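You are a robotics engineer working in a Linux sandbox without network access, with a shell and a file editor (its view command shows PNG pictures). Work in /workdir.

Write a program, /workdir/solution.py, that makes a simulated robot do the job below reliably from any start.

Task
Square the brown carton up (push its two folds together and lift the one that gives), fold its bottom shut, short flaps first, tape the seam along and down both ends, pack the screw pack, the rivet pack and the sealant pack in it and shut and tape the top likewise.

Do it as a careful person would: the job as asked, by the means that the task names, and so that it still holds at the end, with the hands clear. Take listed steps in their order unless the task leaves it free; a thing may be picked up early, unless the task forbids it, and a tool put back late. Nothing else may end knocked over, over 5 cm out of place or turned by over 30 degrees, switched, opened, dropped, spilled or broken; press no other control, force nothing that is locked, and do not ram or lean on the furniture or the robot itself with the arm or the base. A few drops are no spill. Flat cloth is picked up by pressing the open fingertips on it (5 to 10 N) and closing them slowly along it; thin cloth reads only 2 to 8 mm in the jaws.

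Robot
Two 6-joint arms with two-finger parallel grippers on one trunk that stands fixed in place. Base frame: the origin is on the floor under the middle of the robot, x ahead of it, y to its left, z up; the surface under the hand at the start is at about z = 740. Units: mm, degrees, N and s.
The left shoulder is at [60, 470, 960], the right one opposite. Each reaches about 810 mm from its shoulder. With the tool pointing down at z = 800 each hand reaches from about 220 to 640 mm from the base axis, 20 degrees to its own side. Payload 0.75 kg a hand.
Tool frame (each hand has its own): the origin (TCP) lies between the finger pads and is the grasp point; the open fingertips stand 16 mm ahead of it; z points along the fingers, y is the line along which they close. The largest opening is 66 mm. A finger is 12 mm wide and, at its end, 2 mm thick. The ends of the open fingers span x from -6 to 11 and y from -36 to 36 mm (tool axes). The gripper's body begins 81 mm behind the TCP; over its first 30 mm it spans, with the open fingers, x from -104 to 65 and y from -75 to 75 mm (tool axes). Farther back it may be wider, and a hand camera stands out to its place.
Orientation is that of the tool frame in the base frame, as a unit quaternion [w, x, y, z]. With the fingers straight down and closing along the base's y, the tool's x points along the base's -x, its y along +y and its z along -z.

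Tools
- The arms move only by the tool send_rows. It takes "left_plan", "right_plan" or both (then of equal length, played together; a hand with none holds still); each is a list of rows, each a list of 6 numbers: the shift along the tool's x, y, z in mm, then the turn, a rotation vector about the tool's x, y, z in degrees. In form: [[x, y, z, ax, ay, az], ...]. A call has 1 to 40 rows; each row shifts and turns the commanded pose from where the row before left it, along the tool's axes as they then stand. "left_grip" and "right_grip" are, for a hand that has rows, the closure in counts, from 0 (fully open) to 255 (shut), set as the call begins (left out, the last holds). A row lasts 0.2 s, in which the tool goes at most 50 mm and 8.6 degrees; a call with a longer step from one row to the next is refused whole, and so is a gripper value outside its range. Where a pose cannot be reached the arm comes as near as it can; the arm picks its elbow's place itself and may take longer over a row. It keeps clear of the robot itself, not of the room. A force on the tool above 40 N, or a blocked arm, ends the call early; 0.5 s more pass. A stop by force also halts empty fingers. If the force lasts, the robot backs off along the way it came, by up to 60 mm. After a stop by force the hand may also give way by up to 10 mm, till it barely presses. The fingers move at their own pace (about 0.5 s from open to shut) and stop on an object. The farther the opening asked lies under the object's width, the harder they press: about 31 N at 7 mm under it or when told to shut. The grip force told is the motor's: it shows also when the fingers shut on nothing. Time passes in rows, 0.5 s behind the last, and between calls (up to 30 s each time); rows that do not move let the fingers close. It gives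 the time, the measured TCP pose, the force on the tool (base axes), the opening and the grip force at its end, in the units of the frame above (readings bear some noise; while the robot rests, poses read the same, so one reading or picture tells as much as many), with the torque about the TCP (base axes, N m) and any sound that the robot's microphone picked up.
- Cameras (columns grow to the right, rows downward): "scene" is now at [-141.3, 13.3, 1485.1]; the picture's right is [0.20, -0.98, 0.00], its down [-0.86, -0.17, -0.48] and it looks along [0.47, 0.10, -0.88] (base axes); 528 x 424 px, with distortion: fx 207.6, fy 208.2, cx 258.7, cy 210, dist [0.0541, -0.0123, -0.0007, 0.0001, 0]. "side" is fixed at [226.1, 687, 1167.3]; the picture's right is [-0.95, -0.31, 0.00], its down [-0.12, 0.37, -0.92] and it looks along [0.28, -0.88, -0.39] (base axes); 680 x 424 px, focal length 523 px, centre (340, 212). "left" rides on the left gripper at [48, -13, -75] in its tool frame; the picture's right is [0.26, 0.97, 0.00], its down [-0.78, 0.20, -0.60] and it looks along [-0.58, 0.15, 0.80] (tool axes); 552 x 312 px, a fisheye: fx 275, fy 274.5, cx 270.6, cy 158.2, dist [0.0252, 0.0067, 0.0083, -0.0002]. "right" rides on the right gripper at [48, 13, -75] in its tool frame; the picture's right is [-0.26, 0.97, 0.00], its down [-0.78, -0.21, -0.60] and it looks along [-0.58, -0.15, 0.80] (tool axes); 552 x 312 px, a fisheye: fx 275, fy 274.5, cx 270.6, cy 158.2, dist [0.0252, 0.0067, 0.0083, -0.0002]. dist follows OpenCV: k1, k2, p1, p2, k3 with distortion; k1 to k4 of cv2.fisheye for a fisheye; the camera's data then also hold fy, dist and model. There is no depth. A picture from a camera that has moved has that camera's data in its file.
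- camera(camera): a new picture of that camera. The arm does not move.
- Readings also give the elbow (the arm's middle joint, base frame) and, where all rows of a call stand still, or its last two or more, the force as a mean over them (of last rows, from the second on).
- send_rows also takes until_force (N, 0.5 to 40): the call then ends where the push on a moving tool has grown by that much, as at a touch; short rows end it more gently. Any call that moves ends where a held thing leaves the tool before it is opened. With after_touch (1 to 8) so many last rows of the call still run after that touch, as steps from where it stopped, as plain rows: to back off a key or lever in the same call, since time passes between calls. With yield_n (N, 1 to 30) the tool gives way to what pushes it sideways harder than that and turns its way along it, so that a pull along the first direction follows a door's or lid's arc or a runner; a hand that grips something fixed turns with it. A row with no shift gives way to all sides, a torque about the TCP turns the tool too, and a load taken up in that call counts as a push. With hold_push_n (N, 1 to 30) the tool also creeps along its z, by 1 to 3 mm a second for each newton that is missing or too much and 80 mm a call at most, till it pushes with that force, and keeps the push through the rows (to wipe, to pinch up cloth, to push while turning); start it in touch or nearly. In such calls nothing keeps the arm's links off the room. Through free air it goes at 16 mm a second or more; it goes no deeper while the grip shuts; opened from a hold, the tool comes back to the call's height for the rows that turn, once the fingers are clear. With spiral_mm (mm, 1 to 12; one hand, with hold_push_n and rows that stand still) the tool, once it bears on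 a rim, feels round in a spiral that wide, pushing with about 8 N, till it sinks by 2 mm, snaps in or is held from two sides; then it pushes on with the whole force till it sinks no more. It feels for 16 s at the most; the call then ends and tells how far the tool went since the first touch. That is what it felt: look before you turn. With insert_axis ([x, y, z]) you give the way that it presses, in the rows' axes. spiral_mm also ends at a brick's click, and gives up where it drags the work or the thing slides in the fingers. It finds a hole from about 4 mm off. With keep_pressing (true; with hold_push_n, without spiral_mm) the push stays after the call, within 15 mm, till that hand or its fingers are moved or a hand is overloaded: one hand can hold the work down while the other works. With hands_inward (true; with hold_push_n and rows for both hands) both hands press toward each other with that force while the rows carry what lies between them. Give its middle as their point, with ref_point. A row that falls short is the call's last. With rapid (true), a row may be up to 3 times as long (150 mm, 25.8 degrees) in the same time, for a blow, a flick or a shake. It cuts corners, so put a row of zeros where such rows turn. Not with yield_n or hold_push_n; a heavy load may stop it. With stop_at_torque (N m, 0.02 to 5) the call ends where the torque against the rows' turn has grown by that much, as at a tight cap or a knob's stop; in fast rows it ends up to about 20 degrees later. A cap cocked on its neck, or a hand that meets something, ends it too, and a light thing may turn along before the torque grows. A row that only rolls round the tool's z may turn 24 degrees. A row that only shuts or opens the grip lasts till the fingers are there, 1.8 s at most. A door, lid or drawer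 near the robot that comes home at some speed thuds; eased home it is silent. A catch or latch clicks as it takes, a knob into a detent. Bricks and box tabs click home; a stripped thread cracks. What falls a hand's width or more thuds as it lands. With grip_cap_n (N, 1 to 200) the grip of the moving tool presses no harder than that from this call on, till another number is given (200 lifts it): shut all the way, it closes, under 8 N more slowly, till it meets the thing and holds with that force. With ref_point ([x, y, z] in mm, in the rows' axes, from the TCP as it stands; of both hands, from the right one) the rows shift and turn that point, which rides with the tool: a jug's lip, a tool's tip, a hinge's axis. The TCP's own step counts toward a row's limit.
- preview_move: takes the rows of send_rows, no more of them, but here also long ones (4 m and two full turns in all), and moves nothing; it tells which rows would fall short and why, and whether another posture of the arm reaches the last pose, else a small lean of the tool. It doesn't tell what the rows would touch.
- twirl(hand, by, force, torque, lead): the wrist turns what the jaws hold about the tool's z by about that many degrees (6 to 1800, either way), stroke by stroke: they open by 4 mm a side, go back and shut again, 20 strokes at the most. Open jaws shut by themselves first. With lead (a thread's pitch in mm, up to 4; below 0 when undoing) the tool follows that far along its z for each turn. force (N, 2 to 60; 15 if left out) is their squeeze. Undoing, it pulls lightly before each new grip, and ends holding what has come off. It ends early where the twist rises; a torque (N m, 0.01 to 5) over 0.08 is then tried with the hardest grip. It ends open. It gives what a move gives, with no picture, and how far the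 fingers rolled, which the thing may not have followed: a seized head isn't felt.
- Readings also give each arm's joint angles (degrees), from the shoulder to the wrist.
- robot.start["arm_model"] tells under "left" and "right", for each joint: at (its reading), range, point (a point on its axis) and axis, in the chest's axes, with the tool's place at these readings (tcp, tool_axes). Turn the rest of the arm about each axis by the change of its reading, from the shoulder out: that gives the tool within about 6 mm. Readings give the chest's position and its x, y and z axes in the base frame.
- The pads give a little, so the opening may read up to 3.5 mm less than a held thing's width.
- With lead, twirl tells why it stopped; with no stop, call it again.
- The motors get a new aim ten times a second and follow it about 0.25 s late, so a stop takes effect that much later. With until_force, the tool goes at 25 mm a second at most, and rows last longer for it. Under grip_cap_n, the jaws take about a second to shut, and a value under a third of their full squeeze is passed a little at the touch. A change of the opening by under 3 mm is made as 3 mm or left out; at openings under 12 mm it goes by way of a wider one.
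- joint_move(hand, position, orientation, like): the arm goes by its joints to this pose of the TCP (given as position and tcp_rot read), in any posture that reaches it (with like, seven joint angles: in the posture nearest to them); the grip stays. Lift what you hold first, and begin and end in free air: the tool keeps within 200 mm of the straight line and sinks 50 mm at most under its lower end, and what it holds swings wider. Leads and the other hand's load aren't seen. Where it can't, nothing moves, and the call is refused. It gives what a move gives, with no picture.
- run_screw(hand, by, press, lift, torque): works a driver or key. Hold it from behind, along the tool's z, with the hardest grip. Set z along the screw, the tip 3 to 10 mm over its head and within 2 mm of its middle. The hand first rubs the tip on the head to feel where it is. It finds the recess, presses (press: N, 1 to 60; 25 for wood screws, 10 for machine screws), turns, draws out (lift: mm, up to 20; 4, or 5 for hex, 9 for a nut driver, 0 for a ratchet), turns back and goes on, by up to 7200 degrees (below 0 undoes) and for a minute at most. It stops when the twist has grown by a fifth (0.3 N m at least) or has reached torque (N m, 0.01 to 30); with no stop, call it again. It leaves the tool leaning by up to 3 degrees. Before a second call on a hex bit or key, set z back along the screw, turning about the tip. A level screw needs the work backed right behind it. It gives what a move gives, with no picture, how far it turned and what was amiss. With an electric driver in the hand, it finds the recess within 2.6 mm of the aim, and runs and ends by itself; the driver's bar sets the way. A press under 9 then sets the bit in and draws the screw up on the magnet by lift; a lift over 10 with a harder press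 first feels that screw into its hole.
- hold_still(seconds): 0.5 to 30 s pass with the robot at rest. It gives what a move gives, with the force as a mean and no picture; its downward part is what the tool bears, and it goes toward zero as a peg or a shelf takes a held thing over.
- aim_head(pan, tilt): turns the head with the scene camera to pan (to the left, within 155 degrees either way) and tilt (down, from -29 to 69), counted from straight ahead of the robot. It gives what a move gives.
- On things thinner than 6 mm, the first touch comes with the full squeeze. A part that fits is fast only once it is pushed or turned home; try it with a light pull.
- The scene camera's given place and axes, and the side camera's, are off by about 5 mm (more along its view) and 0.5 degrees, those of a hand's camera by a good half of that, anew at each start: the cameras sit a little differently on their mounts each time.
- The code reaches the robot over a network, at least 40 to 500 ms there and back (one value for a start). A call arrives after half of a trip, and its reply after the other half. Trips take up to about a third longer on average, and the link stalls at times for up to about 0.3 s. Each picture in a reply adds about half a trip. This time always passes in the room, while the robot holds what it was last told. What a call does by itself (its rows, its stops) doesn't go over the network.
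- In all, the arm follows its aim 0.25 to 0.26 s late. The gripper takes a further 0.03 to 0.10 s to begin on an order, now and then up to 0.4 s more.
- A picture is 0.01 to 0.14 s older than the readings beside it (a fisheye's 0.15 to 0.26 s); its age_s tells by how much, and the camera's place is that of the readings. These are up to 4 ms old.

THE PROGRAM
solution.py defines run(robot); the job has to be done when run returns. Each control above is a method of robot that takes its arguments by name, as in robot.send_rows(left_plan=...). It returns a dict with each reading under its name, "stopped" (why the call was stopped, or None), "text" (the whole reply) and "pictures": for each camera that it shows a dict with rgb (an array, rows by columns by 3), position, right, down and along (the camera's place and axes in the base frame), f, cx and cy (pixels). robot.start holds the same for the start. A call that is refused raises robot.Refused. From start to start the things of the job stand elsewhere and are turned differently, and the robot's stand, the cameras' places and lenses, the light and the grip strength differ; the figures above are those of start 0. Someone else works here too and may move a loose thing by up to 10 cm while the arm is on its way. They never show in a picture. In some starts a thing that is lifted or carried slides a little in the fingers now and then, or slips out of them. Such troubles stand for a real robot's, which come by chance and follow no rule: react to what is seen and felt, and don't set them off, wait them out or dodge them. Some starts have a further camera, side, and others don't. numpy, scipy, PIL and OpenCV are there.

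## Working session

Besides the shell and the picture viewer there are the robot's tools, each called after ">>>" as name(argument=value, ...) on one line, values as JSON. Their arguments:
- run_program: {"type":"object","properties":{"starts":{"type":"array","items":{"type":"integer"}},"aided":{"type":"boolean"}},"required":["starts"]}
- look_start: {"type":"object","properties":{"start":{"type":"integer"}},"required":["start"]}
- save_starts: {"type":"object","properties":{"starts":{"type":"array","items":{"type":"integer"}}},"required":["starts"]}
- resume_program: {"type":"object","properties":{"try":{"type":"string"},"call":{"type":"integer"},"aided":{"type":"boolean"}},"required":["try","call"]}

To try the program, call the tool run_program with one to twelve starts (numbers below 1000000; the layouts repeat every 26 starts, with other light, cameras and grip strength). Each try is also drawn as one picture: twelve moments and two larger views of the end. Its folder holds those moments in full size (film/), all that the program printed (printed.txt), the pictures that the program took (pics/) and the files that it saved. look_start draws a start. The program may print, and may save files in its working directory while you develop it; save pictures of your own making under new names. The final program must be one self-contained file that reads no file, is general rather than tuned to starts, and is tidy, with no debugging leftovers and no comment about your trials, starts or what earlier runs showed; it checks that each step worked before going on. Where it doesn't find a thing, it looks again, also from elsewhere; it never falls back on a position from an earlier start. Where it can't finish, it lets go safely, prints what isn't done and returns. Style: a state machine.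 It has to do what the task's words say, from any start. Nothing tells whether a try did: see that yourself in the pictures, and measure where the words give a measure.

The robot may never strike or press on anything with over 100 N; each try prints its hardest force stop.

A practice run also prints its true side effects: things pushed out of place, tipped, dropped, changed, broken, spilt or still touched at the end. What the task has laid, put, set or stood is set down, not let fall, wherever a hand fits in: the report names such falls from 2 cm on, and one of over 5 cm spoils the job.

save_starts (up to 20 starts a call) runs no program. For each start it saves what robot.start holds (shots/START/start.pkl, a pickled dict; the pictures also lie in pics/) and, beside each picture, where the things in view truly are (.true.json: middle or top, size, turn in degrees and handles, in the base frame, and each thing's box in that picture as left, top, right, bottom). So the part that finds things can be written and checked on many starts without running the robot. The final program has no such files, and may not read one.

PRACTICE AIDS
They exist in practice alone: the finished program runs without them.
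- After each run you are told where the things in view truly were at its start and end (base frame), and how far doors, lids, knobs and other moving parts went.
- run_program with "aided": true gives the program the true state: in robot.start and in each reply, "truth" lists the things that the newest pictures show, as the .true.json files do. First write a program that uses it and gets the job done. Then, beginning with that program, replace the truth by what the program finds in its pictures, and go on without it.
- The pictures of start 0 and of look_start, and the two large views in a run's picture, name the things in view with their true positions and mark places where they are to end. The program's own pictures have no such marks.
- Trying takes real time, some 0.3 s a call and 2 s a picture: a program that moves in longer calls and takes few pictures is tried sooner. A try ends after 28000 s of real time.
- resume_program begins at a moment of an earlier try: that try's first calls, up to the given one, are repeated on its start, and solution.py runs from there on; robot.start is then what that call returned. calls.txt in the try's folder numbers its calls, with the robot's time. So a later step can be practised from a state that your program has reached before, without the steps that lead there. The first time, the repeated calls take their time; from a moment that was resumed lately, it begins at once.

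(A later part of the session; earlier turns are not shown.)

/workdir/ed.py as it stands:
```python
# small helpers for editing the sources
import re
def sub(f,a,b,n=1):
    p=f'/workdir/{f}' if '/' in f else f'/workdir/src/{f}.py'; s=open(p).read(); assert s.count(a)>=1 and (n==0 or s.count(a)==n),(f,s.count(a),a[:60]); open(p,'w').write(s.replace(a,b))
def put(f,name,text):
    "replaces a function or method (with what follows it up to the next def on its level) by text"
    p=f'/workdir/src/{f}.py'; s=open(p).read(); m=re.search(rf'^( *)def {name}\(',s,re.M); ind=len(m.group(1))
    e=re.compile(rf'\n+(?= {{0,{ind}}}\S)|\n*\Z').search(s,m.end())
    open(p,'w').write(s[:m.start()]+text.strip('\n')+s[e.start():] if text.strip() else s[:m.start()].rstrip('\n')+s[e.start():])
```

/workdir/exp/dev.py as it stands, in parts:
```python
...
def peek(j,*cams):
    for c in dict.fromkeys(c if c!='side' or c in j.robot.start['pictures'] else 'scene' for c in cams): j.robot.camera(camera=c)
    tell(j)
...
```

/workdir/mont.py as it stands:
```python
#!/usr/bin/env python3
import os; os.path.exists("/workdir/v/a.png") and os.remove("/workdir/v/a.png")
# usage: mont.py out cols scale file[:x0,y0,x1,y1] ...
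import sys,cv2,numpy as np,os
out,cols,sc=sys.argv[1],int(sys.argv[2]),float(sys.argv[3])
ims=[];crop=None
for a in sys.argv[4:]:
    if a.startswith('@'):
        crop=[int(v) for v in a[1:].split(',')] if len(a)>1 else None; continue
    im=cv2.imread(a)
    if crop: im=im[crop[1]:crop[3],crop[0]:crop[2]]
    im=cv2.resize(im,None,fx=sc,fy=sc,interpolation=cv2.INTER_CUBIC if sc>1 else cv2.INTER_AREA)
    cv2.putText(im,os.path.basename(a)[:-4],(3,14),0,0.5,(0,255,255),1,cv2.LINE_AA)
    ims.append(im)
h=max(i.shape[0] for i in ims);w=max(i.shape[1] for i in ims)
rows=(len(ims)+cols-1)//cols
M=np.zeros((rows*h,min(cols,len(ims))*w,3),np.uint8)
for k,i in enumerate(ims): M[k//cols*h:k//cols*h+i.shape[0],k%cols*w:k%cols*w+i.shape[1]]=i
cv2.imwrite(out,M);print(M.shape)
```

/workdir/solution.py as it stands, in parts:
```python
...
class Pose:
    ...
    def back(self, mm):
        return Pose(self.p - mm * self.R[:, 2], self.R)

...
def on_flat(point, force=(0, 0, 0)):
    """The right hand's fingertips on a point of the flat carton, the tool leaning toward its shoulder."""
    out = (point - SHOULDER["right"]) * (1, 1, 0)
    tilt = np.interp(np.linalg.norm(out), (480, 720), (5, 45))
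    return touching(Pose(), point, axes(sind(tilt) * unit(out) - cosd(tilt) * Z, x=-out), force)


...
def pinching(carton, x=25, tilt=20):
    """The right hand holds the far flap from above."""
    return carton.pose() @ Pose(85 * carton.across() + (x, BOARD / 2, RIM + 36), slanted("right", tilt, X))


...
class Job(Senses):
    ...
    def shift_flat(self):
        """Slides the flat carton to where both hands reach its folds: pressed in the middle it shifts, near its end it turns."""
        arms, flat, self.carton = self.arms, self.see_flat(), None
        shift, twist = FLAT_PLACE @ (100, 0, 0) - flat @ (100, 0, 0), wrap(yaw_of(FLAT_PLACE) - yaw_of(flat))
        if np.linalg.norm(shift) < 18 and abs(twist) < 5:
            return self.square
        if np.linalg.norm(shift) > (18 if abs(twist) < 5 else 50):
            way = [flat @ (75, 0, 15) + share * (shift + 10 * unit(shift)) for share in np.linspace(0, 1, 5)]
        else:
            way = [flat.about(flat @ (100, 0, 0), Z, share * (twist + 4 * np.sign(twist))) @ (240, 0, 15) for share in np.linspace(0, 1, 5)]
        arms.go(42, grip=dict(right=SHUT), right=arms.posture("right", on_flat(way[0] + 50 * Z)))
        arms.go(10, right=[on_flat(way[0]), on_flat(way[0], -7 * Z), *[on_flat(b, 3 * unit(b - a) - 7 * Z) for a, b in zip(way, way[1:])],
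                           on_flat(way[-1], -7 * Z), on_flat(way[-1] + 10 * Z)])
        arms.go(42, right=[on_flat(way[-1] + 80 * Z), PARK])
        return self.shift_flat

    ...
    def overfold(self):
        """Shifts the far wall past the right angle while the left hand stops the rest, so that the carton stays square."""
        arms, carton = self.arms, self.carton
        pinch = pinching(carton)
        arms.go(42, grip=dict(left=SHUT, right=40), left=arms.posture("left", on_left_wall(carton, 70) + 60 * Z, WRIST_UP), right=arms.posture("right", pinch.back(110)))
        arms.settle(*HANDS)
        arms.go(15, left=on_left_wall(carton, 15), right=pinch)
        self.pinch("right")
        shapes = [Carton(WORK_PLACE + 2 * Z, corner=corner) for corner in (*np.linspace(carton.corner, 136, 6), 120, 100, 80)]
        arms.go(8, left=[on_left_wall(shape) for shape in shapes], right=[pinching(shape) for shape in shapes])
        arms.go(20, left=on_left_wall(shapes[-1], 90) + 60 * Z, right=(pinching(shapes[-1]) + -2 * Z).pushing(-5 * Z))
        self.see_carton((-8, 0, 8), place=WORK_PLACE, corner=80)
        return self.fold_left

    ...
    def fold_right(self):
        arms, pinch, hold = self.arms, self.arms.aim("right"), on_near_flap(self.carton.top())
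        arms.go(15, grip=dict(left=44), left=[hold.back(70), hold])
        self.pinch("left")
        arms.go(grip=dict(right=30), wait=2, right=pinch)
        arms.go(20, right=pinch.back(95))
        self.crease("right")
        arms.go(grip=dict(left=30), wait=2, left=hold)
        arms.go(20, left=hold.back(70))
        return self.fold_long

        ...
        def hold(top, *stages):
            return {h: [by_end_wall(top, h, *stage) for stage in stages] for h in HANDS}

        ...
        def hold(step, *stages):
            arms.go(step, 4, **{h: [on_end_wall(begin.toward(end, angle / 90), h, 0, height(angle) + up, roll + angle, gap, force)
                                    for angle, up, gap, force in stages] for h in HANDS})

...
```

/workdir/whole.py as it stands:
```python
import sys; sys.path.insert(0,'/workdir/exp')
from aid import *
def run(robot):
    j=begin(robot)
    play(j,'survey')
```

>>> run_program(starts=[220,221,223])

```text
start 220: the program ran to its end; ended at 317 s after 142 calls; force stops 0; side effects: parcel screws is still touched; parcel rivets is still touched; parcel sealant is still touched; picture: runs/093_start220/film.png
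truly, at the start (base frame, mm): brown carton middle [381.0, -161.0, 742.0], turned -107.0 degrees; screw pack middle [345.0, 113.0, 760.0], turned -9.0 degrees; brown carton inside top [339.0, -147.0, 828.0], turned -107.0 degrees; rivet pack middle [338.0, 214.0, 758.0], turned -89.0 degrees; sealant pack middle [489.0, 155.0, 757.0], turned -37.0 degrees; brown carton left bottom flap middle [306.0, -101.0, 749.0], turned to 0.0 degrees (shut 90.0, open 0.0); brown carton front bottom flap middle [292.0, -133.0, 742.0], turned to 0.0 degrees (shut 90.0, open 0.0); brown carton left wall middle [392.0, -127.0, 749.0], turned to 2.0 degrees (shut 90.0, open 0.0); brown carton back bottom flap middle [242.0, -295.0, 752.0], turned to 0.0 degrees (shut 90.0, open 0.0); brown carton back wall middle [332.0, -323.0, 752.0], turned to 178.0 degrees (shut 90.0, open 0.0); brown carton left top flap middle [478.0, -153.0, 749.0], turned to 0.0 degrees (shut 90.0, open 0.0); brown carton front top flap middle [471.0, -188.0, 742.0], turned to 0.0 degrees (shut 90.0, open 0.0); brown carton back top flap middle [421.0, -350.0, 752.0], turned to 0.0 degrees (shut 90.0, open 0.0)
truly, at the end (base frame, mm): screw pack middle [67.0, 1.0, 853.0], turned -90.0 degrees; brown carton inside top [370.0, -111.0, 828.0], turned -93.0 degrees; rivet pack middle [73.0, -85.0, 851.0], turned -89.0 degrees; sealant pack middle [63.0, 92.0, 850.0], turned -89.0 degrees; red tape gun middle [427.0, -546.0, 769.0], turned 3.0 degrees
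truly, parts that move: brown carton left bottom flap turns from 90 (shut) to 0 (open) degrees: 0 at the start, 0 to 0 on the way, 0 at the end; brown carton front bottom flap turns from 90 (shut) to 0 (open) degrees: 0 at the start, 0 to 0 on the way, 0 at the end; brown carton left wall turns from 90 (shut) to 0 (open) degrees: 2 at the start, 2 to 2 on the way, 2 at the end; brown carton back bottom flap turns from 90 (shut) to 0 (open) degrees: 0 at the start, 0 to 0 on the way, 0 at the end; brown carton back wall turns from 90 (shut) to 0 (open) degrees: 178 at the start, 178 to 178 on the way, 178 at the end; brown carton left top flap turns from 90 (shut) to 0 (open) degrees: 0 at the start, 0 to 0 on the way, 0 at the end; brown carton front top flap turns from 90 (shut) to 0 (open) degrees: 0 at the start, 0 to 0 on the way, 0 at the end; brown carton back top flap turns from 90 (shut) to 0 (open) degrees: 0 at the start, 0 to 0 on the way, 0 at the end
Not done: squaring the carton up, shutting and taping its bottom, packing the screw pack, packing the rivet pack, packing the sealant pack, shutting and taping its top

start 221: the program ran to its end; ended at 387 s after 177 calls; force stops 0; side effects: parcel screws is still touched; parcel rivets is still touched; parcel sealant is still touched; picture: runs/093_start221/film.png
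truly, at the start (base frame, mm): brown carton middle [387.0, -268.0, 742.0], turned -107.0 degrees; screw pack middle [306.0, -41.0, 760.0], turned -10.0 degrees; brown carton inside top [345.0, -254.0, 828.0], turned -107.0 degrees; rivet pack middle [342.0, 84.0, 758.0], turned -78.0 degrees; sealant pack middle [436.0, -50.0, 757.0], turned -83.0 degrees; brown carton back wall middle [337.0, -430.0, 752.0], turned to 178.0 degrees (shut 90.0, open 0.0); brown carton back top flap middle [426.0, -458.0, 752.0], turned to 0.0 degrees (shut 90.0, open 0.0); brown carton back bottom flap middle [247.0, -402.0, 752.0], turned to 0.0 degrees (shut 90.0, open 0.0); brown carton left bottom flap middle [312.0, -207.0, 749.0], turned to 0.0 degrees (shut 90.0, open 0.0); brown carton left wall middle [398.0, -234.0, 749.0], turned to 2.0 degrees (shut 90.0, open 0.0); brown carton front top flap middle [477.0, -296.0, 742.0], turned to 0.0 degrees (shut 90.0, open 0.0); brown carton front bottom flap middle [298.0, -240.0, 742.0], turned to 0.0 degrees (shut 90.0, open 0.0); red tape gun middle [434.0, -649.0, 769.0], turned -3.0 degrees; brown carton left top flap middle [484.0, -261.0, 749.0], turned to 0.0 degrees (shut 90.0, open 0.0); carton leaflet middle [713.0, -215.0, 873.0], turned -89.0 degrees
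truly, at the end (base frame, mm): brown carton middle [380.0, -300.0, 876.0], turned -56.0 degrees; screw pack middle [74.0, -93.0, 853.0], turned -89.0 degrees; brown carton inside top [452.0, -252.0, 921.0], turned -56.0 degrees; rivet pack middle [75.0, -2.0, 851.0], turned -88.0 degrees; sealant pack middle [65.0, 99.0, 850.0], turned -87.0 degrees; brown carton front bottom flap middle [381.0, -300.0, 970.0], turned to 0.5 degrees (shut 90.0, open 0.0); brown carton right bottom flap middle [517.0, -348.0, 966.0], turned to -1.4 degrees (shut 90.0, open 0.0); brown carton right wall middle [516.0, -347.0, 876.0], turned to 94.9 degrees (shut 90.0, open 0.0); brown carton back bottom flap middle [515.0, -192.0, 970.0], turned to 1.2 degrees (shut 90.0, open 0.0); brown carton left bottom flap middle [381.0, -145.0, 966.0], turned to 0.9 degrees (shut 90.0, open 0.0); brown carton front top flap middle [381.0, -300.0, 783.0], turned to 0.5 degrees (shut 90.0, open 0.0); brown carton right top flap middle [516.0, -347.0, 787.0], turned to 0.4 degrees (shut 90.0, open 0.0); brown carton back wall middle [516.0, -192.0, 876.0], turned to 85.1 degrees (shut 90.0, open 0.0); brown carton left wall middle [380.0, -145.0, 876.0], turned to 94.9 degrees (shut 90.0, open 0.0)
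truly, parts that move: brown carton back wall turns from 90 (shut) to 0 (open) degrees: 178 at the start, 51.7 to 178 on the way, 85.1 at the end; brown carton back top flap turns from 90 (shut) to 0 (open) degrees: 0 at the start, -0.7 to 1.2 on the way, 0.4 at the end; brown carton back bottom flap turns from 90 (shut) to 0 (open) degrees: 0 at the start, -9.4 to 3.9 on the way, 1.2 at the end; brown carton left bottom flap turns from 90 (shut) to 0 (open) degrees: 0 at the start, -0.4 to 2.2 on the way, 0.9 at the end; brown carton left wall turns from 90 (shut) to 0 (open) degrees: 2 at the start, 2 to 128.3 on the way, 94.9 at the end; brown carton front top flap turns from 90 (shut) to 0 (open) degrees: 0 at the start, 0 to 2.8 on the way, 0.5 at the end; brown carton front bottom flap turns from 90 (shut) to 0 (open) degrees: 0 at the start, 0 to 0.5 on the way, 0.5 at the end; brown carton left top flap turns from 90 (shut) to 0 (open) degrees: 0 at the start, -1.7 to 0 on the way, -1.4 at the end
fold_right: the left hand has missed its flap
overfold: the right hand cannot get to [ 542. -246. 1063.]
overfold: the right hand cannot get to [ 542. -246. 1063.]
overfold: the right hand cannot get to [ 542. -246. 1063.]
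overfold: the right hand cannot get to [ 542. -246. 1063.]
overfold: the right hand cannot get to [ 542. -246. 1063.]
overfold: the right hand cannot get to [ 542. -246. 1063.]
overfold: the right hand cannot get to [ 542. -246. 1063.]
overfold: the right hand cannot get to [ 542. -246. 1063.]
overfold: the right hand cannot get to [ 542. -246. 1063.]
Not done: shutting and taping its bottom, packing the screw pack, packing the rivet pack, packing the sealant pack, shutting and taping its top

start 223: the program ran to its end; ended at 467 s after 210 calls; force stops 0; side effects: parcel screws is still touched; parcel rivets is still touched; parcel sealant is still touched; picture: runs/093_start223/film.png
truly, at the start (base frame, mm): brown carton middle [453.0, -125.0, 742.0], turned -67.0 degrees; screw pack middle [315.0, 122.0, 760.0], turned -13.0 degrees; brown carton inside top [412.0, -142.0, 828.0], turned -67.0 degrees; rivet pack middle [477.0, 241.0, 758.0], turned -86.0 degrees; sealant pack middle [491.0, 161.0, 757.0], turned -95.0 degrees; brown carton left bottom flap middle [356.0, -127.0, 749.0], turned to 0.0 degrees (shut 90.0, open 0.0); brown carton front bottom flap middle [366.0, -161.0, 742.0], turned to 0.0 degrees (shut 90.0, open 0.0); brown carton left wall middle [439.0, -92.0, 749.0], turned to 2.0 degrees (shut 90.0, open 0.0); brown carton back bottom flap middle [431.0, -318.0, 752.0], turned to 0.0 degrees (shut 90.0, open 0.0); brown carton left top flap middle [522.0, -58.0, 749.0], turned to 0.0 degrees (shut 90.0, open 0.0); brown carton back wall middle [518.0, -282.0, 752.0], turned to 178.0 degrees (shut 90.0, open 0.0); brown carton front top flap middle [539.0, -89.0, 742.0], turned to 0.0 degrees (shut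 90.0, open 0.0); brown carton back top flap middle [605.0, -246.0, 752.0], turned to 0.0 degrees (shut 90.0, open 0.0)
truly, at the end (base frame, mm): brown carton middle [329.0, -212.0, 876.0], turned -68.0 degrees; screw pack middle [87.0, -82.0, 853.0], turned -87.0 degrees; brown carton inside top [410.0, -179.0, 921.0], turned -68.0 degrees; rivet pack middle [85.0, 7.0, 851.0], turned -87.0 degrees; sealant pack middle [85.0, 97.0, 850.0], turned -87.0 degrees; brown carton right bottom flap middle [457.0, -299.0, 966.0], turned to -0.2 degrees (shut 90.0, open 0.0); brown carton front bottom flap middle [328.0, -212.0, 970.0], turned to -1.2 degrees (shut 90.0, open 0.0); brown carton right wall middle [457.0, -298.0, 876.0], turned to 85.8 degrees (shut 90.0, open 0.0); brown carton back bottom flap middle [496.0, -158.0, 970.0], turned to -1.4 degrees (shut 90.0, open 0.0); brown carton left bottom flap middle [376.0, -101.0, 953.0], turned to 45.5 degrees (shut 90.0, open 0.0); brown carton right top flap middle [457.0, -298.0, 787.0], turned to 0.4 degrees (shut 90.0, open 0.0); red tape gun middle [499.0, -526.0, 769.0], turned -9.0 degrees; brown carton back wall middle [495.0, -159.0, 876.0], turned to 94.2 degrees (shut 90.0, open 0.0)
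truly, parts that move: brown carton left bottom flap turns from 90 (shut) to 0 (open) degrees: 0 at the start, 0 to 86.1 on the way, 45.5 at the end; brown carton front bottom flap turns from 90 (shut) to 0 (open) degrees: 0 at the start, -2 to 0.1 on the way, -1.2 at the end; brown carton left wall turns from 90 (shut) to 0 (open) degrees: 2 at the start, 2 to 95.4 on the way, 85.8 at the end; brown carton back bottom flap turns from 90 (shut) to 0 (open) degrees: 0 at the start, -8.3 to 5.2 on the way, -1.4 at the end; brown carton left top flap turns from 90 (shut) to 0 (open) degrees: 0 at the start, -0.4 to 0 on the way, -0.4 at the end; brown carton back wall turns from 90 (shut) to 0 (open) degrees: 178 at the start, 84.6 to 178 on the way, 94.2 at the end; brown carton front top flap turns from 90 (shut) to 0 (open) degrees: 0 at the start, -1.5 to 1.8 on the way, -0.8 at the end; brown carton back top flap turns from 90 (shut) to 0 (open) degrees: 0 at the start, -1.6 to 2.1 on the way, 0.3 at the end
fold_right: the left hand has missed its flap
overfold: an arm was stopped on its way
fold_right: the left hand has missed its flap
overfold: an arm was stopped on its way
overfold: the right hand cannot get to [ 531. -215. 1063.]
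overfold: the right hand cannot get to [ 530. -215. 1063.]
overfold: the right hand cannot get to [ 530. -215. 1063.]
overfold: the right hand cannot get to [ 530. -215. 1063.]
overfold: the right hand cannot get to [ 530. -215. 1063.]
overfold: the right hand cannot get to [ 531. -215. 1063.]
Not done: shutting and taping its bottom, packing the screw pack, packing the rivet pack, packing the sealant pack, shutting and taping its top
```

```bash
cd /workdir; ls runs/093_start220 runs/093_start220/pics | tr '\n' ' ' | sed 's/[0-9]*_[a-z]*.json//g'; echo; for s in 221 223; do ls runs/093_start$s/pics | grep scene.png | tr '\n' ' '; echo; done; tail -12 runs/093_start220/calls.txt | cut -c1-150
```

```text
runs/093_start220: calls.txt film film.png pics printed.txt solution.py  runs/093_start220/pics:  000_left.png  000_right.png  000_scene.png  000_side.png  007_scene.png  008_scene.png  012_left.png  016_left.png  019_left.png  023_left.png  027_left.png  030_left.png  037_right.png  041_right.png  045_right.png  049_right.png  053_right.png  056_right.png  059_scene.png  060_scene.png  065_left.png  069_left.png  083_scene.png  088_left.png  091_left.png  105_scene.png  110_left.png  113_left.png  126_scene.png  127_scene.png  132_scene.png  137_scene.png  142_scene.png  146_scene.png  150_scene.png  154_scene.png  158_scene.png  162_scene.png  166_scene.png 
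000_scene.png 007_scene.png 008_scene.png 060_scene.png 061_scene.png 084_scene.png 107_scene.png 128_scene.png 129_scene.png 134_scene.png 139_scene.png 143_scene.png 156_scene.png 166_scene.png 174_scene.png 179_scene.png 188_scene.png 190_scene.png 192_scene.png 194_scene.png 196_scene.png 198_scene.png 200_scene.png 202_scene.png 204_scene.png 206_scene.png 
000_scene.png 007_scene.png 008_scene.png 057_scene.png 058_scene.png 081_scene.png 104_scene.png 125_scene.png 126_scene.png 131_scene.png 135_scene.png 148_scene.png 158_scene.png 165_scene.png 170_scene.png 179_scene.png 194_scene.png 200_scene.png 205_scene.png 213_scene.png 228_scene.png 230_scene.png 232_scene.png 234_scene.png 236_scene.png 238_scene.png 240_scene.png 
131 287.6 s send_rows
132 291.8 s send_rows
133 294.7 s send_rows
134 294.9 s camera
135 298.3 s send_rows
136 302.2 s send_rows
137 305.4 s send_rows
138 305.6 s camera
139 308.9 s send_rows
140 312.8 s send_rows
141 315.8 s send_rows
142 317.1 s send_rows
```

```bash
cd /workdir && A=runs/093_start220/pics; B=runs/093_start221/pics; C=runs/093_start223/pics; ./mont.py v/a.png 5 1.6 @150,110,340,290 $A/{132,137,142,150,166}_scene.png $B/{156,166,174,179,188}_scene.png $C/{158,165,170,179,194}_scene.png
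```

```text
(864, 1520, 3)
```

View /workdir/v/a.png

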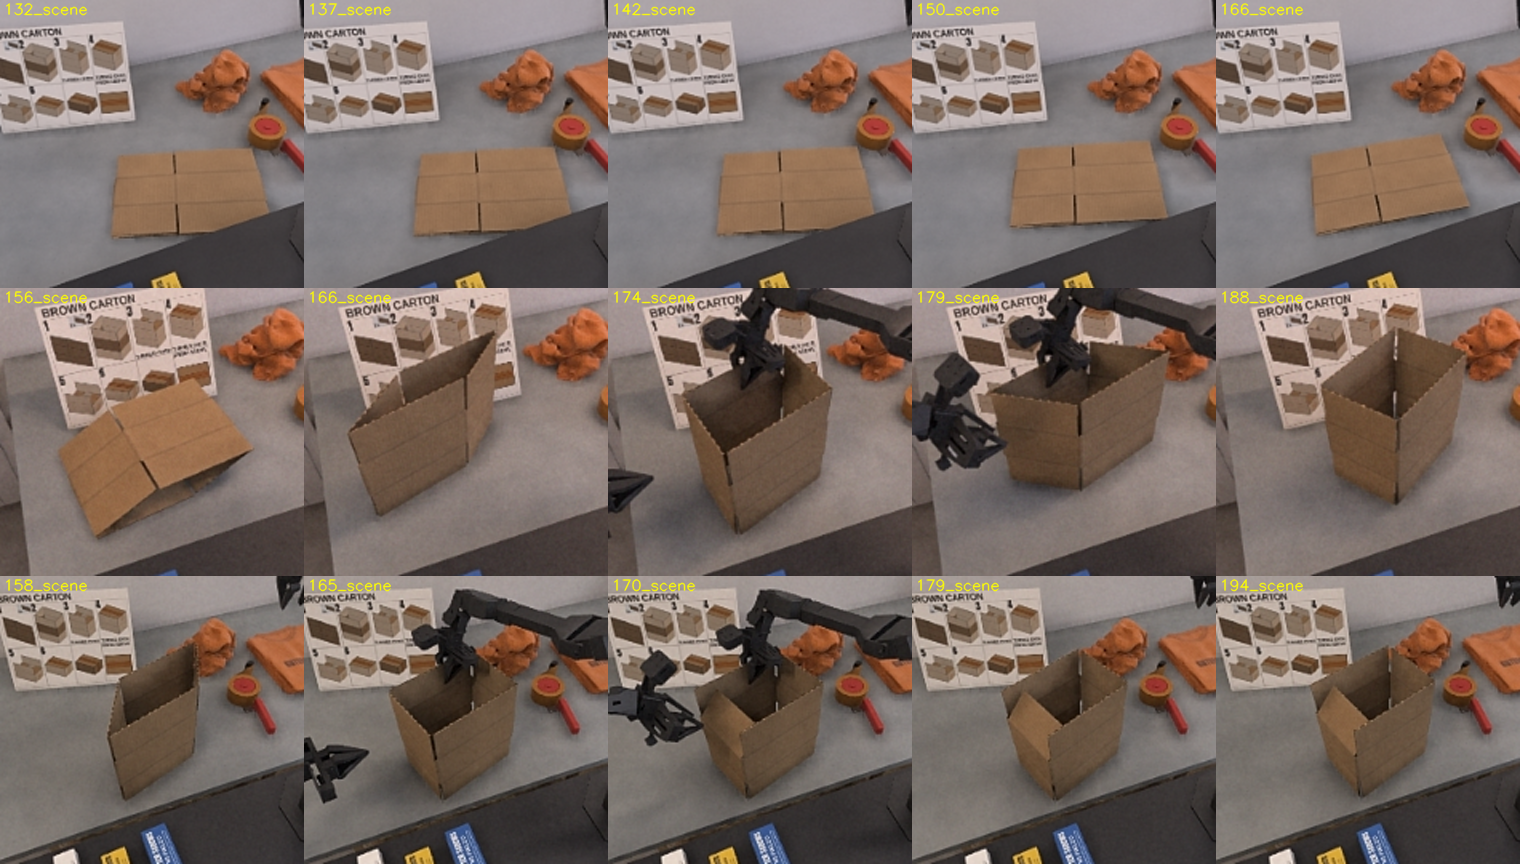

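```bash
cd /workdir && python - <<'EOF'
from ed import *
sub('job','flat @ (75, 0, 15)','flat @ (75, 0, 6)')
sub('job','@ (240, 0, 15)','@ (240, 0, 6)')
sub('job','on_flat(way[0] + 50 * Z)','on_flat(way[0] + 60 * Z)')
sub('job','on_flat(way[-1] + 10 * Z)','on_flat(way[-1] + 20 * Z)')
sub('job',"left=[hold.back(70), hold])","left=[hold.back(70), hold]); peek(self, 'side')")
sub('job',"right=[pinching(shape) for shape in shapes])","right=[pinching(shape) for shape in shapes]); peek(self, 'side')")
EOF
sed "s/play(j,'survey')/play(j,'survey','keep_shut')/" whole.py > half.py; cp half.py solution.py
```

```text
(no output)
```

>>> run_program(starts=[220,221,223,30,40,42,43,44,45,46,47,48], aided=true)

```text
start 220: the program ran to its end; ended at 492 s after 229 calls; force stops 0; side effects: parcel back bottom is still touched; parcel front bottom is still touched; parcel screws is still touched; parcel rivets is still touched; parcel sealant is still touched; picture: runs/094_start220/film.png
truly, at the start (base frame, mm): brown carton middle [381.0, -161.0, 742.0], turned -107.0 degrees; screw pack middle [345.0, 113.0, 760.0], turned -9.0 degrees; brown carton inside top [339.0, -147.0, 828.0], turned -107.0 degrees; rivet pack middle [338.0, 214.0, 758.0], turned -89.0 degrees; sealant pack middle [489.0, 155.0, 757.0], turned -37.0 degrees; brown carton left bottom flap middle [306.0, -101.0, 749.0], turned to 0.0 degrees (shut 90.0, open 0.0); brown carton front bottom flap middle [292.0, -133.0, 742.0], turned to 0.0 degrees (shut 90.0, open 0.0); brown carton left wall middle [392.0, -127.0, 749.0], turned to 2.0 degrees (shut 90.0, open 0.0); brown carton back bottom flap middle [242.0, -295.0, 752.0], turned to 0.0 degrees (shut 90.0, open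 0.0); brown carton back wall middle [332.0, -323.0, 752.0], turned to 178.0 degrees (shut 90.0, open 0.0); brown carton left top flap middle [478.0, -153.0, 749.0], turned to 0.0 degrees (shut 90.0, open 0.0); brown carton front top flap middle [471.0, -188.0, 742.0], turned to 0.0 degrees (shut 90.0, open 0.0); brown carton back top flap middle [421.0, -350.0, 752.0], turned to 0.0 degrees (shut 90.0, open 0.0)
truly, at the end (base frame, mm): brown carton middle [309.0, -195.0, 876.0], turned -71.0 degrees; screw pack middle [75.0, 3.0, 853.0], turned -91.0 degrees; brown carton inside top [391.0, -167.0, 921.0], turned -71.0 degrees; rivet pack middle [74.0, -87.0, 851.0], turned -91.0 degrees; sealant pack middle [72.0, 91.0, 850.0], turned -91.0 degrees; brown carton left bottom flap middle [365.0, -96.0, 923.0], turned to 90.0 degrees (shut 90.0, open 0.0); brown carton left wall middle [353.0, -54.0, 876.0], turned to 87.7 degrees (shut 90.0, open 0.0); brown carton front bottom flap middle [350.0, -181.0, 927.0], turned to 90.1 degrees (shut 90.0, open 0.0); brown carton back bottom flap middle [435.0, -159.0, 927.0], turned to 90.3 degrees (shut 90.0, open 0.0); brown carton back wall middle [476.0, -145.0, 876.0], turned to 92.3 degrees (shut 90.0, open 0.0); brown carton left top flap middle [353.0, -54.0, 787.0], turned to -0.2 degrees (shut 90.0, open 0.0); brown carton right bottom flap middle [419.0, -244.0, 923.0], turned to 90.0 degrees (shut 90.0, open 0.0); brown carton front top flap middle [309.0, -195.0, 783.0], turned to -0.5 degrees (shut 90.0, open 0.0); brown carton right wall middle [432.0, -285.0, 876.0], turned to 87.7 degrees (shut 90.0, open 0.0); brown carton right top flap middle [432.0, -285.0, 787.0], turned to 0.3 degrees (shut 90.0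, open 0.0); red tape gun middle [427.0, -546.0, 769.0], turned 3.0 degrees
truly, parts that move: brown carton left bottom flap turns from 90 (shut) to 0 (open) degrees: 0 at the start, 0 to 101.4 on the way, 90 at the end; brown carton front bottom flap turns from 90 (shut) to 0 (open) degrees: 0 at the start, -1.5 to 90.1 on the way, 90.1 at the end; brown carton left wall turns from 90 (shut) to 0 (open) degrees: 2 at the start, 2 to 91 on the way, 87.7 at the end; brown carton back bottom flap turns from 90 (shut) to 0 (open) degrees: 0 at the start, -8.8 to 90.3 on the way, 90.3 at the end; brown carton back wall turns from 90 (shut) to 0 (open) degrees: 178 at the start, 89 to 178 on the way, 92.3 at the end; brown carton left top flap turns from 90 (shut) to 0 (open) degrees: 0 at the start, -0.2 to 0 on the way, -0.2 at the end; brown carton front top flap turns from 90 (shut) to 0 (open) degrees: 0 at the start, -4.3 to 1.4 on the way, -0.5 at the end; brown carton back top flap turns from 90 (shut) to 0 (open) degrees: 0 at the start, -0.7 to 2.7 on the way, 1.6 at the end

start 221: the program ran to its end; ended at 142 s after 76 calls; force stops 0; side effects: none; picture: runs/094_start221/film.png
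truly, at the start (base frame, mm): brown carton middle [387.0, -268.0, 742.0], turned -107.0 degrees; screw pack middle [306.0, -41.0, 760.0], turned -10.0 degrees; brown carton inside top [345.0, -254.0, 828.0], turned -107.0 degrees; rivet pack middle [342.0, 84.0, 758.0], turned -78.0 degrees; sealant pack middle [436.0, -50.0, 757.0], turned -83.0 degrees; brown carton back wall middle [337.0, -430.0, 752.0], turned to 178.0 degrees (shut 90.0, open 0.0); brown carton back top flap middle [426.0, -458.0, 752.0], turned to 0.0 degrees (shut 90.0, open 0.0); brown carton back bottom flap middle [247.0, -402.0, 752.0], turned to 0.0 degrees (shut 90.0, open 0.0); brown carton left bottom flap middle [312.0, -207.0, 749.0], turned to 0.0 degrees (shut 90.0, open 0.0); brown carton left wall middle [398.0, -234.0, 749.0], turned to 2.0 degrees (shut 90.0, open 0.0); brown carton front top flap middle [477.0, -296.0, 742.0], turned to 0.0 degrees (shut 90.0, open 0.0); brown carton front bottom flap middle [298.0, -240.0, 742.0], turned to 0.0 degrees (shut 90.0, open 0.0); red tape gun middle [434.0, -649.0, 769.0], turned -3.0 degrees; brown carton left top flap middle [484.0, -261.0, 749.0], turned to 0.0 degrees (shut 90.0, open 0.0); carton leaflet middle [713.0, -215.0, 873.0], turned -89.0 degrees
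truly, at the end (base frame, mm): screw pack middle [306.0, -41.0, 760.0], turned -10.0 degrees; brown carton inside top [345.0, -254.0, 828.0], turned -107.0 degrees; rivet pack middle [342.0, 84.0, 758.0], turned -78.0 degrees; sealant pack middle [436.0, -50.0, 757.0], turned -83.0 degrees; brown carton back wall middle [337.0, -430.0, 752.0], turned to 178.0 degrees (shut 90.0, open 0.0); brown carton back top flap middle [426.0, -458.0, 752.0], turned to 0.0 degrees (shut 90.0, open 0.0)
truly, parts that move: brown carton back wall turns from 90 (shut) to 0 (open) degrees: 178 at the start, 178 to 178 on the way, 178 at the end; brown carton back top flap turns from 90 (shut) to 0 (open) degrees: 0 at the start, 0 to 0 on the way, 0 at the end; brown carton back bottom flap turns from 90 (shut) to 0 (open) degrees: 0 at the start, 0 to 0 on the way, 0 at the end; brown carton left bottom flap turns from 90 (shut) to 0 (open) degrees: 0 at the start, 0 to 0 on the way, 0 at the end; brown carton left wall turns from 90 (shut) to 0 (open) degrees: 2 at the start, 2 to 2 on the way, 2 at the end; brown carton front top flap turns from 90 (shut) to 0 (open) degrees: 0 at the start, 0 to 0 on the way, 0 at the end; brown carton front bottom flap turns from 90 (shut) to 0 (open) degrees: 0 at the start, 0 to 0 on the way, 0 at the end; brown carton left top flap turns from 90 (shut) to 0 (open) degrees: 0 at the start, 0 to 0 on the way, 0 at the end
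Not done: squaring the carton up, shutting and taping its bottom, packing the screw pack, packing the rivet pack, packing the sealant pack, shutting and taping its top

start 223: the program ran to its end; ended at 428 s after 198 calls; force stops 0; side effects: parcel back bottom is still touched; parcel front bottom is still touched; parcel screws is still touched; parcel rivets is still touched; parcel sealant is still touched; picture: runs/094_start223/film.png
truly, at the start (base frame, mm): brown carton middle [453.0, -125.0, 742.0], turned -67.0 degrees; screw pack middle [315.0, 122.0, 760.0], turned -13.0 degrees; brown carton inside top [412.0, -142.0, 828.0], turned -67.0 degrees; rivet pack middle [477.0, 241.0, 758.0], turned -86.0 degrees; sealant pack middle [491.0, 161.0, 757.0], turned -95.0 degrees; brown carton left bottom flap middle [356.0, -127.0, 749.0], turned to 0.0 degrees (shut 90.0, open 0.0); brown carton front bottom flap middle [366.0, -161.0, 742.0], turned to 0.0 degrees (shut 90.0, open 0.0); brown carton left wall middle [439.0, -92.0, 749.0], turned to 2.0 degrees (shut 90.0, open 0.0); brown carton back bottom flap middle [431.0, -318.0, 752.0], turned to 0.0 degrees (shut 90.0, open 0.0); brown carton left top flap middle [522.0, -58.0, 749.0], turned to 0.0 degrees (shut 90.0, open 0.0); brown carton back wall middle [518.0, -282.0, 752.0], turned to 178.0 degrees (shut 90.0, open 0.0); brown carton front top flap middle [539.0, -89.0, 742.0], turned to 0.0 degrees (shut 90.0, open 0.0); brown carton back top flap middle [605.0, -246.0, 752.0], turned to 0.0 degrees (shut 90.0, open 0.0)
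truly, at the end (base frame, mm): brown carton middle [317.0, -202.0, 876.0], turned -75.0 degrees; screw pack middle [78.0, -90.0, 853.0], turned -91.0 degrees; brown carton inside top [401.0, -181.0, 921.0], turned -75.0 degrees; rivet pack middle [81.0, 0.0, 851.0], turned -91.0 degrees; sealant pack middle [85.0, 90.0, 850.0], turned -90.0 degrees; brown carton left bottom flap middle [381.0, -107.0, 923.0], turned to 90.0 degrees (shut 90.0, open 0.0); brown carton left wall middle [371.0, -65.0, 876.0], turned to 88.6 degrees (shut 90.0, open 0.0); brown carton front bottom flap middle [359.0, -192.0, 927.0], turned to 90.3 degrees (shut 90.0, open 0.0); brown carton back bottom flap middle [445.0, -173.0, 927.0], turned to 90.3 degrees (shut 90.0, open 0.0); brown carton back wall middle [486.0, -162.0, 876.0], turned to 91.4 degrees (shut 90.0, open 0.0); brown carton left top flap middle [371.0, -64.0, 787.0], turned to -0.2 degrees (shut 90.0, open 0.0); brown carton right bottom flap middle [423.0, -258.0, 923.0], turned to 90.0 degrees (shut 90.0, open 0.0); brown carton front top flap middle [317.0, -202.0, 783.0], turned to -0.1 degrees (shut 90.0, open 0.0); brown carton right wall middle [433.0, -300.0, 876.0], turned to 88.6 degrees (shut 90.0, open 0.0); brown carton right top flap middle [433.0, -300.0, 787.0], turned to 0.3 degrees (shut 90.0, open 0.0); red tape gun middle [499.0, -526.0, 769.0], turned -9.0 degrees
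truly, parts that move: brown carton left bottom flap turns from 90 (shut) to 0 (open) degrees: 0 at the start, 0 to 97.2 on the way, 90 at the end; brown carton front bottom flap turns from 90 (shut) to 0 (open) degrees: 0 at the start, -0.8 to 90.3 on the way, 90.3 at the end; brown carton left wall turns from 90 (shut) to 0 (open) degrees: 2 at the start, 2 to 90.8 on the way, 88.6 at the end; brown carton back bottom flap turns from 90 (shut) to 0 (open) degrees: 0 at the start, -8.2 to 90.3 on the way, 90.3 at the end; brown carton left top flap turns from 90 (shut) to 0 (open) degrees: 0 at the start, -0.3 to 0 on the way, -0.2 at the end; brown carton back wall turns from 90 (shut) to 0 (open) degrees: 178 at the start, 89.2 to 178 on the way, 91.4 at the end; brown carton front top flap turns from 90 (shut) to 0 (open) degrees: 0 at the start, -1.5 to 1.6 on the way, -0.1 at the end; brown carton back top flap turns from 90 (shut) to 0 (open) degrees: 0 at the start, -1.2 to 1.2 on the way, 1 at the end

start 30: the program ran to its end; ended at 426 s after 211 calls; force stops 0; side effects: parcel back bottom is still touched; parcel front bottom is still touched; parcel screws is still touched; parcel rivets is still touched; parcel sealant is still touched; picture: runs/094_start30/film.png
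truly, at the start (base frame, mm): brown carton middle [463.0, -76.0, 742.0], turned -105.0 degrees; screw pack middle [347.0, 114.0, 760.0], turned 108.0 degrees; brown carton inside top [420.0, -64.0, 828.0], turned -105.0 degrees; rivet pack middle [449.0, 223.0, 758.0], turned -109.0 degrees; sealant pack middle [495.0, 122.0, 757.0], turned -85.0 degrees; brown carton front bottom flap middle [372.0, -51.0, 742.0], turned to 0.0 degrees (shut 90.0, open 0.0); brown carton back bottom flap middle [328.0, -215.0, 752.0], turned to 0.0 degrees (shut 90.0, open 0.0); brown carton left bottom flap middle [385.0, -18.0, 749.0], turned to 0.0 degrees (shut 90.0, open 0.0); brown carton right bottom flap middle [323.0, -250.0, 745.0], turned to -0.0 degrees (shut 90.0, open 0.0); brown carton back wall middle [419.0, -240.0, 752.0], turned to 178.0 degrees (shut 90.0, open 0.0); brown carton left wall middle [472.0, -42.0, 749.0], turned to 2.0 degrees (shut 90.0, open 0.0); brown carton front top flap middle [553.0, -100.0, 742.0], turned to 0.0 degrees (shut 90.0, open 0.0); brown carton left top flap middle [559.0, -65.0, 749.0], turned to 0.0 degrees (shut 90.0, open 0.0); brown carton back top flap middle [509.0, -264.0, 752.0], turned to 0.0 degrees (shut 90.0, open 0.0)
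truly, at the end (base frame, mm): brown carton middle [323.0, -200.0, 876.0], turned -72.0 degrees; screw pack middle [78.0, -93.0, 853.0], turned 91.0 degrees; brown carton inside top [406.0, -174.0, 921.0], turned -72.0 degrees; rivet pack middle [82.0, -2.0, 851.0], turned -90.0 degrees; sealant pack middle [82.0, 87.0, 850.0], turned -90.0 degrees; brown carton left bottom flap middle [382.0, -102.0, 923.0], turned to 90.0 degrees (shut 90.0, open 0.0); brown carton left wall middle [370.0, -60.0, 876.0], turned to 88.2 degrees (shut 90.0, open 0.0); brown carton front bottom flap middle [364.0, -187.0, 927.0], turned to 90.3 degrees (shut 90.0, open 0.0); brown carton back bottom flap middle [449.0, -165.0, 927.0], turned to 90.3 degrees (shut 90.0, open 0.0); brown carton back wall middle [490.0, -152.0, 876.0], turned to 91.8 degrees (shut 90.0, open 0.0); brown carton left top flap middle [370.0, -60.0, 787.0], turned to -0.4 degrees (shut 90.0, open 0.0); brown carton right bottom flap middle [432.0, -251.0, 923.0], turned to 90.0 degrees (shut 90.0, open 0.0); brown carton front top flap middle [323.0, -200.0, 783.0], turned to 0.1 degrees (shut 90.0, open 0.0); brown carton back top flap middle [490.0, -152.0, 783.0], turned to -0.4 degrees (shut 90.0, open 0.0); brown carton right wall middle [444.0, -292.0, 876.0], turned to 88.2 degrees (shut 90.0, open 0.0); brown carton right top flap middle [444.0, -292.0, 787.0], turned to 0.5 degrees (shut 90.0, open 0.0)
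truly, parts that move: brown carton front bottom flap turns from 90 (shut) to 0 (open) degrees: 0 at the start, -0.6 to 90.3 on the way, 90.3 at the end; brown carton back bottom flap turns from 90 (shut) to 0 (open) degrees: 0 at the start, -8.9 to 90.3 on the way, 90.3 at the end; brown carton left bottom flap turns from 90 (shut) to 0 (open) degrees: 0 at the start, 0 to 98.1 on the way, 90 at the end; brown carton right bottom flap turns from 90 (shut) to 0 (open) degrees: -0 at the start, -0.5 to 109.5 on the way, 90 at the end; brown carton back wall turns from 90 (shut) to 0 (open) degrees: 178 at the start, 89.7 to 178 on the way, 91.8 at the end; brown carton left wall turns from 90 (shut) to 0 (open) degrees: 2 at the start, 2 to 90.3 on the way, 88.2 at the end; brown carton front top flap turns from 90 (shut) to 0 (open) degrees: 0 at the start, -1.5 to 1.6 on the way, 0.1 at the end; brown carton left top flap turns from 90 (shut) to 0 (open) degrees: 0 at the start, -0.4 to 0 on the way, -0.4 at the end

start 40: the program ran to its end; ended at 491 s after 214 calls; force stops 0; side effects: parcel back bottom is still touched; parcel front bottom is still touched; parcel screws is still touched; parcel rivets is still touched; parcel sealant is still touched; picture: runs/094_start40/film.png
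truly, at the start (base frame, mm): brown carton middle [397.0, -245.0, 742.0], turned -20.0 degrees; screw pack middle [359.0, -44.0, 760.0], turned -115.0 degrees; brown carton inside top [382.0, -287.0, 828.0], turned -20.0 degrees; rivet pack middle [349.0, 72.0, 758.0], turned -84.0 degrees; sealant pack middle [522.0, -12.0, 757.0], turned 46.0 degrees; brown carton back bottom flap middle [525.0, -391.0, 752.0], turned to 0.0 degrees (shut 90.0, open 0.0); brown carton front bottom flap middle [365.0, -333.0, 742.0], turned to 0.0 degrees (shut 90.0, open 0.0); brown carton right bottom flap middle [559.0, -400.0, 745.0], turned to -0.0 degrees (shut 90.0, open 0.0); brown carton left bottom flap middle [334.0, -318.0, 749.0], turned to 0.0 degrees (shut 90.0, open 0.0); brown carton back wall middle [557.0, -303.0, 752.0], turned to 178.0 degrees (shut 90.0, open 0.0); brown carton left wall middle [364.0, -233.0, 749.0], turned to 2.0 degrees (shut 90.0, open 0.0); brown carton left top flap middle [395.0, -148.0, 749.0], turned to 0.0 degrees (shut 90.0, open 0.0); brown carton back top flap middle [589.0, -215.0, 752.0], turned to 0.0 degrees (shut 90.0, open 0.0); red tape gun middle [426.0, -662.0, 769.0], turned 4.0 degrees; brown carton front top flap middle [429.0, -157.0, 742.0], turned to 0.0 degrees (shut 90.0, open 0.0)
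truly, at the end (base frame, mm): brown carton middle [315.0, -198.0, 876.0], turned -73.0 degrees; screw pack middle [73.0, -2.0, 853.0], turned -90.0 degrees; brown carton inside top [398.0, -173.0, 921.0], turned -73.0 degrees; rivet pack middle [74.0, -89.0, 851.0], turned -90.0 degrees; sealant pack middle [73.0, 91.0, 850.0], turned 90.0 degrees; brown carton left bottom flap middle [374.0, -101.0, 923.0], turned to 90.0 degrees (shut 90.0, open 0.0); brown carton left wall middle [363.0, -59.0, 876.0], turned to 87.9 degrees (shut 90.0, open 0.0); brown carton front bottom flap middle [356.0, -186.0, 927.0], turned to 90.3 degrees (shut 90.0, open 0.0); brown carton back bottom flap middle [441.0, -166.0, 927.0], turned to 90.3 degrees (shut 90.0, open 0.0); brown carton back wall middle [482.0, -153.0, 876.0], turned to 92.1 degrees (shut 90.0, open 0.0); brown carton left top flap middle [363.0, -59.0, 787.0], turned to -0.2 degrees (shut 90.0, open 0.0); brown carton right bottom flap middle [423.0, -250.0, 923.0], turned to 90.0 degrees (shut 90.0, open 0.0); brown carton back top flap middle [482.0, -153.0, 783.0], turned to 0.3 degrees (shut 90.0, open 0.0); brown carton front top flap middle [315.0, -198.0, 783.0], turned to 0.9 degrees (shut 90.0, open 0.0); brown carton right wall middle [435.0, -292.0, 876.0], turned to 87.9 degrees (shut 90.0, open 0.0); brown carton right top flap middle [435.0, -292.0, 787.0], turned to 0.3 degrees (shut 90.0, open 0.0)
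truly, parts that move: brown carton back bottom flap turns from 90 (shut) to 0 (open) degrees: 0 at the start, -8.7 to 90.3 on the way, 90.3 at the end; brown carton front bottom flap turns from 90 (shut) to 0 (open) degrees: 0 at the start, -1 to 90.3 on the way, 90.3 at the end; brown carton right bottom flap turns from 90 (shut) to 0 (open) degrees: -0 at the start, -0 to 109.7 on the way, 90 at the end; brown carton left bottom flap turns from 90 (shut) to 0 (open) degrees: 0 at the start, 0 to 98.4 on the way, 90 at the end; brown carton back wall turns from 90 (shut) to 0 (open) degrees: 178 at the start, 89.8 to 178 on the way, 92.1 at the end; brown carton left wall turns from 90 (shut) to 0 (open) degrees: 2 at the start, 2 to 90.2 on the way, 87.9 at the end; brown carton left top flap turns from 90 (shut) to 0 (open) degrees: 0 at the start, -0.2 to 0 on the way, -0.2 at the end; brown carton back top flap turns from 90 (shut) to 0 (open) degrees: 0 at the start, -0.4 to 1.4 on the way, 0.3 at the end

start 42: the program ran to its end; ended at 462 s after 199 calls; force stops 0; side effects: parcel back bottom is still touched; parcel front bottom is still touched; parcel screws is still touched; parcel rivets is still touched; parcel sealant is still touched; picture: runs/094_start42/film.png
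truly, at the start (base frame, mm): brown carton middle [436.0, -211.0, 742.0], turned -94.0 degrees; screw pack middle [320.0, 26.0, 760.0], turned -114.0 degrees; brown carton inside top [392.0, -208.0, 828.0], turned -94.0 degrees; rivet pack middle [347.0, 119.0, 758.0], turned -107.0 degrees; sealant pack middle [514.0, 20.0, 757.0], turned -34.0 degrees; brown carton left bottom flap middle [349.0, -170.0, 749.0], turned to 0.0 degrees (shut 90.0, open 0.0); brown carton left wall middle [438.0, -176.0, 749.0], turned to 2.0 degrees (shut 90.0, open 0.0); brown carton back bottom flap middle [331.0, -374.0, 752.0], turned to 0.0 degrees (shut 90.0, open 0.0); brown carton front bottom flap middle [343.0, -205.0, 742.0], turned to 0.0 degrees (shut 90.0, open 0.0); brown carton back wall middle [425.0, -381.0, 752.0], turned to 178.0 degrees (shut 90.0, open 0.0); brown carton left top flap middle [528.0, -182.0, 749.0], turned to 0.0 degrees (shut 90.0, open 0.0); brown carton back top flap middle [519.0, -387.0, 752.0], turned to 0.0 degrees (shut 90.0, open 0.0); brown carton front top flap middle [530.0, -217.0, 742.0], turned to 0.0 degrees (shut 90.0, open 0.0)
truly, at the end (base frame, mm): brown carton middle [317.0, -200.0, 876.0], turned -74.0 degrees; screw pack middle [85.0, -90.0, 853.0], turned -90.0 degrees; brown carton inside top [400.0, -176.0, 921.0], turned -74.0 degrees; rivet pack middle [83.0, 0.0, 851.0], turned -90.0 degrees; sealant pack middle [75.0, 90.0, 850.0], turned -90.0 degrees; brown carton left bottom flap middle [378.0, -102.0, 923.0], turned to 90.0 degrees (shut 90.0, open 0.0); brown carton left wall middle [367.0, -60.0, 876.0], turned to 88.6 degrees (shut 90.0, open 0.0); brown carton front bottom flap middle [358.0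, -188.0, 927.0], turned to 90.3 degrees (shut 90.0, open 0.0); brown carton back bottom flap middle [443.0, -167.0, 927.0], turned to 90.3 degrees (shut 90.0, open 0.0); brown carton back wall middle [485.0, -155.0, 876.0], turned to 91.4 degrees (shut 90.0, open 0.0); brown carton left top flap middle [367.0, -60.0, 787.0], turned to -0.2 degrees (shut 90.0, open 0.0); brown carton right bottom flap middle [424.0, -253.0, 923.0], turned to 90.0 degrees (shut 90.0, open 0.0); brown carton front top flap middle [317.0, -200.0, 783.0], turned to 0.6 degrees (shut 90.0, open 0.0); brown carton back top flap middle [485.0, -155.0, 783.0], turned to -0.0 degrees (shut 90.0, open 0.0); brown carton right wall middle [435.0, -295.0, 876.0], turned to 88.6 degrees (shut 90.0, open 0.0); brown carton right top flap middle [435.0, -294.0, 787.0], turned to 0.3 degrees (shut 90.0, open 0.0)
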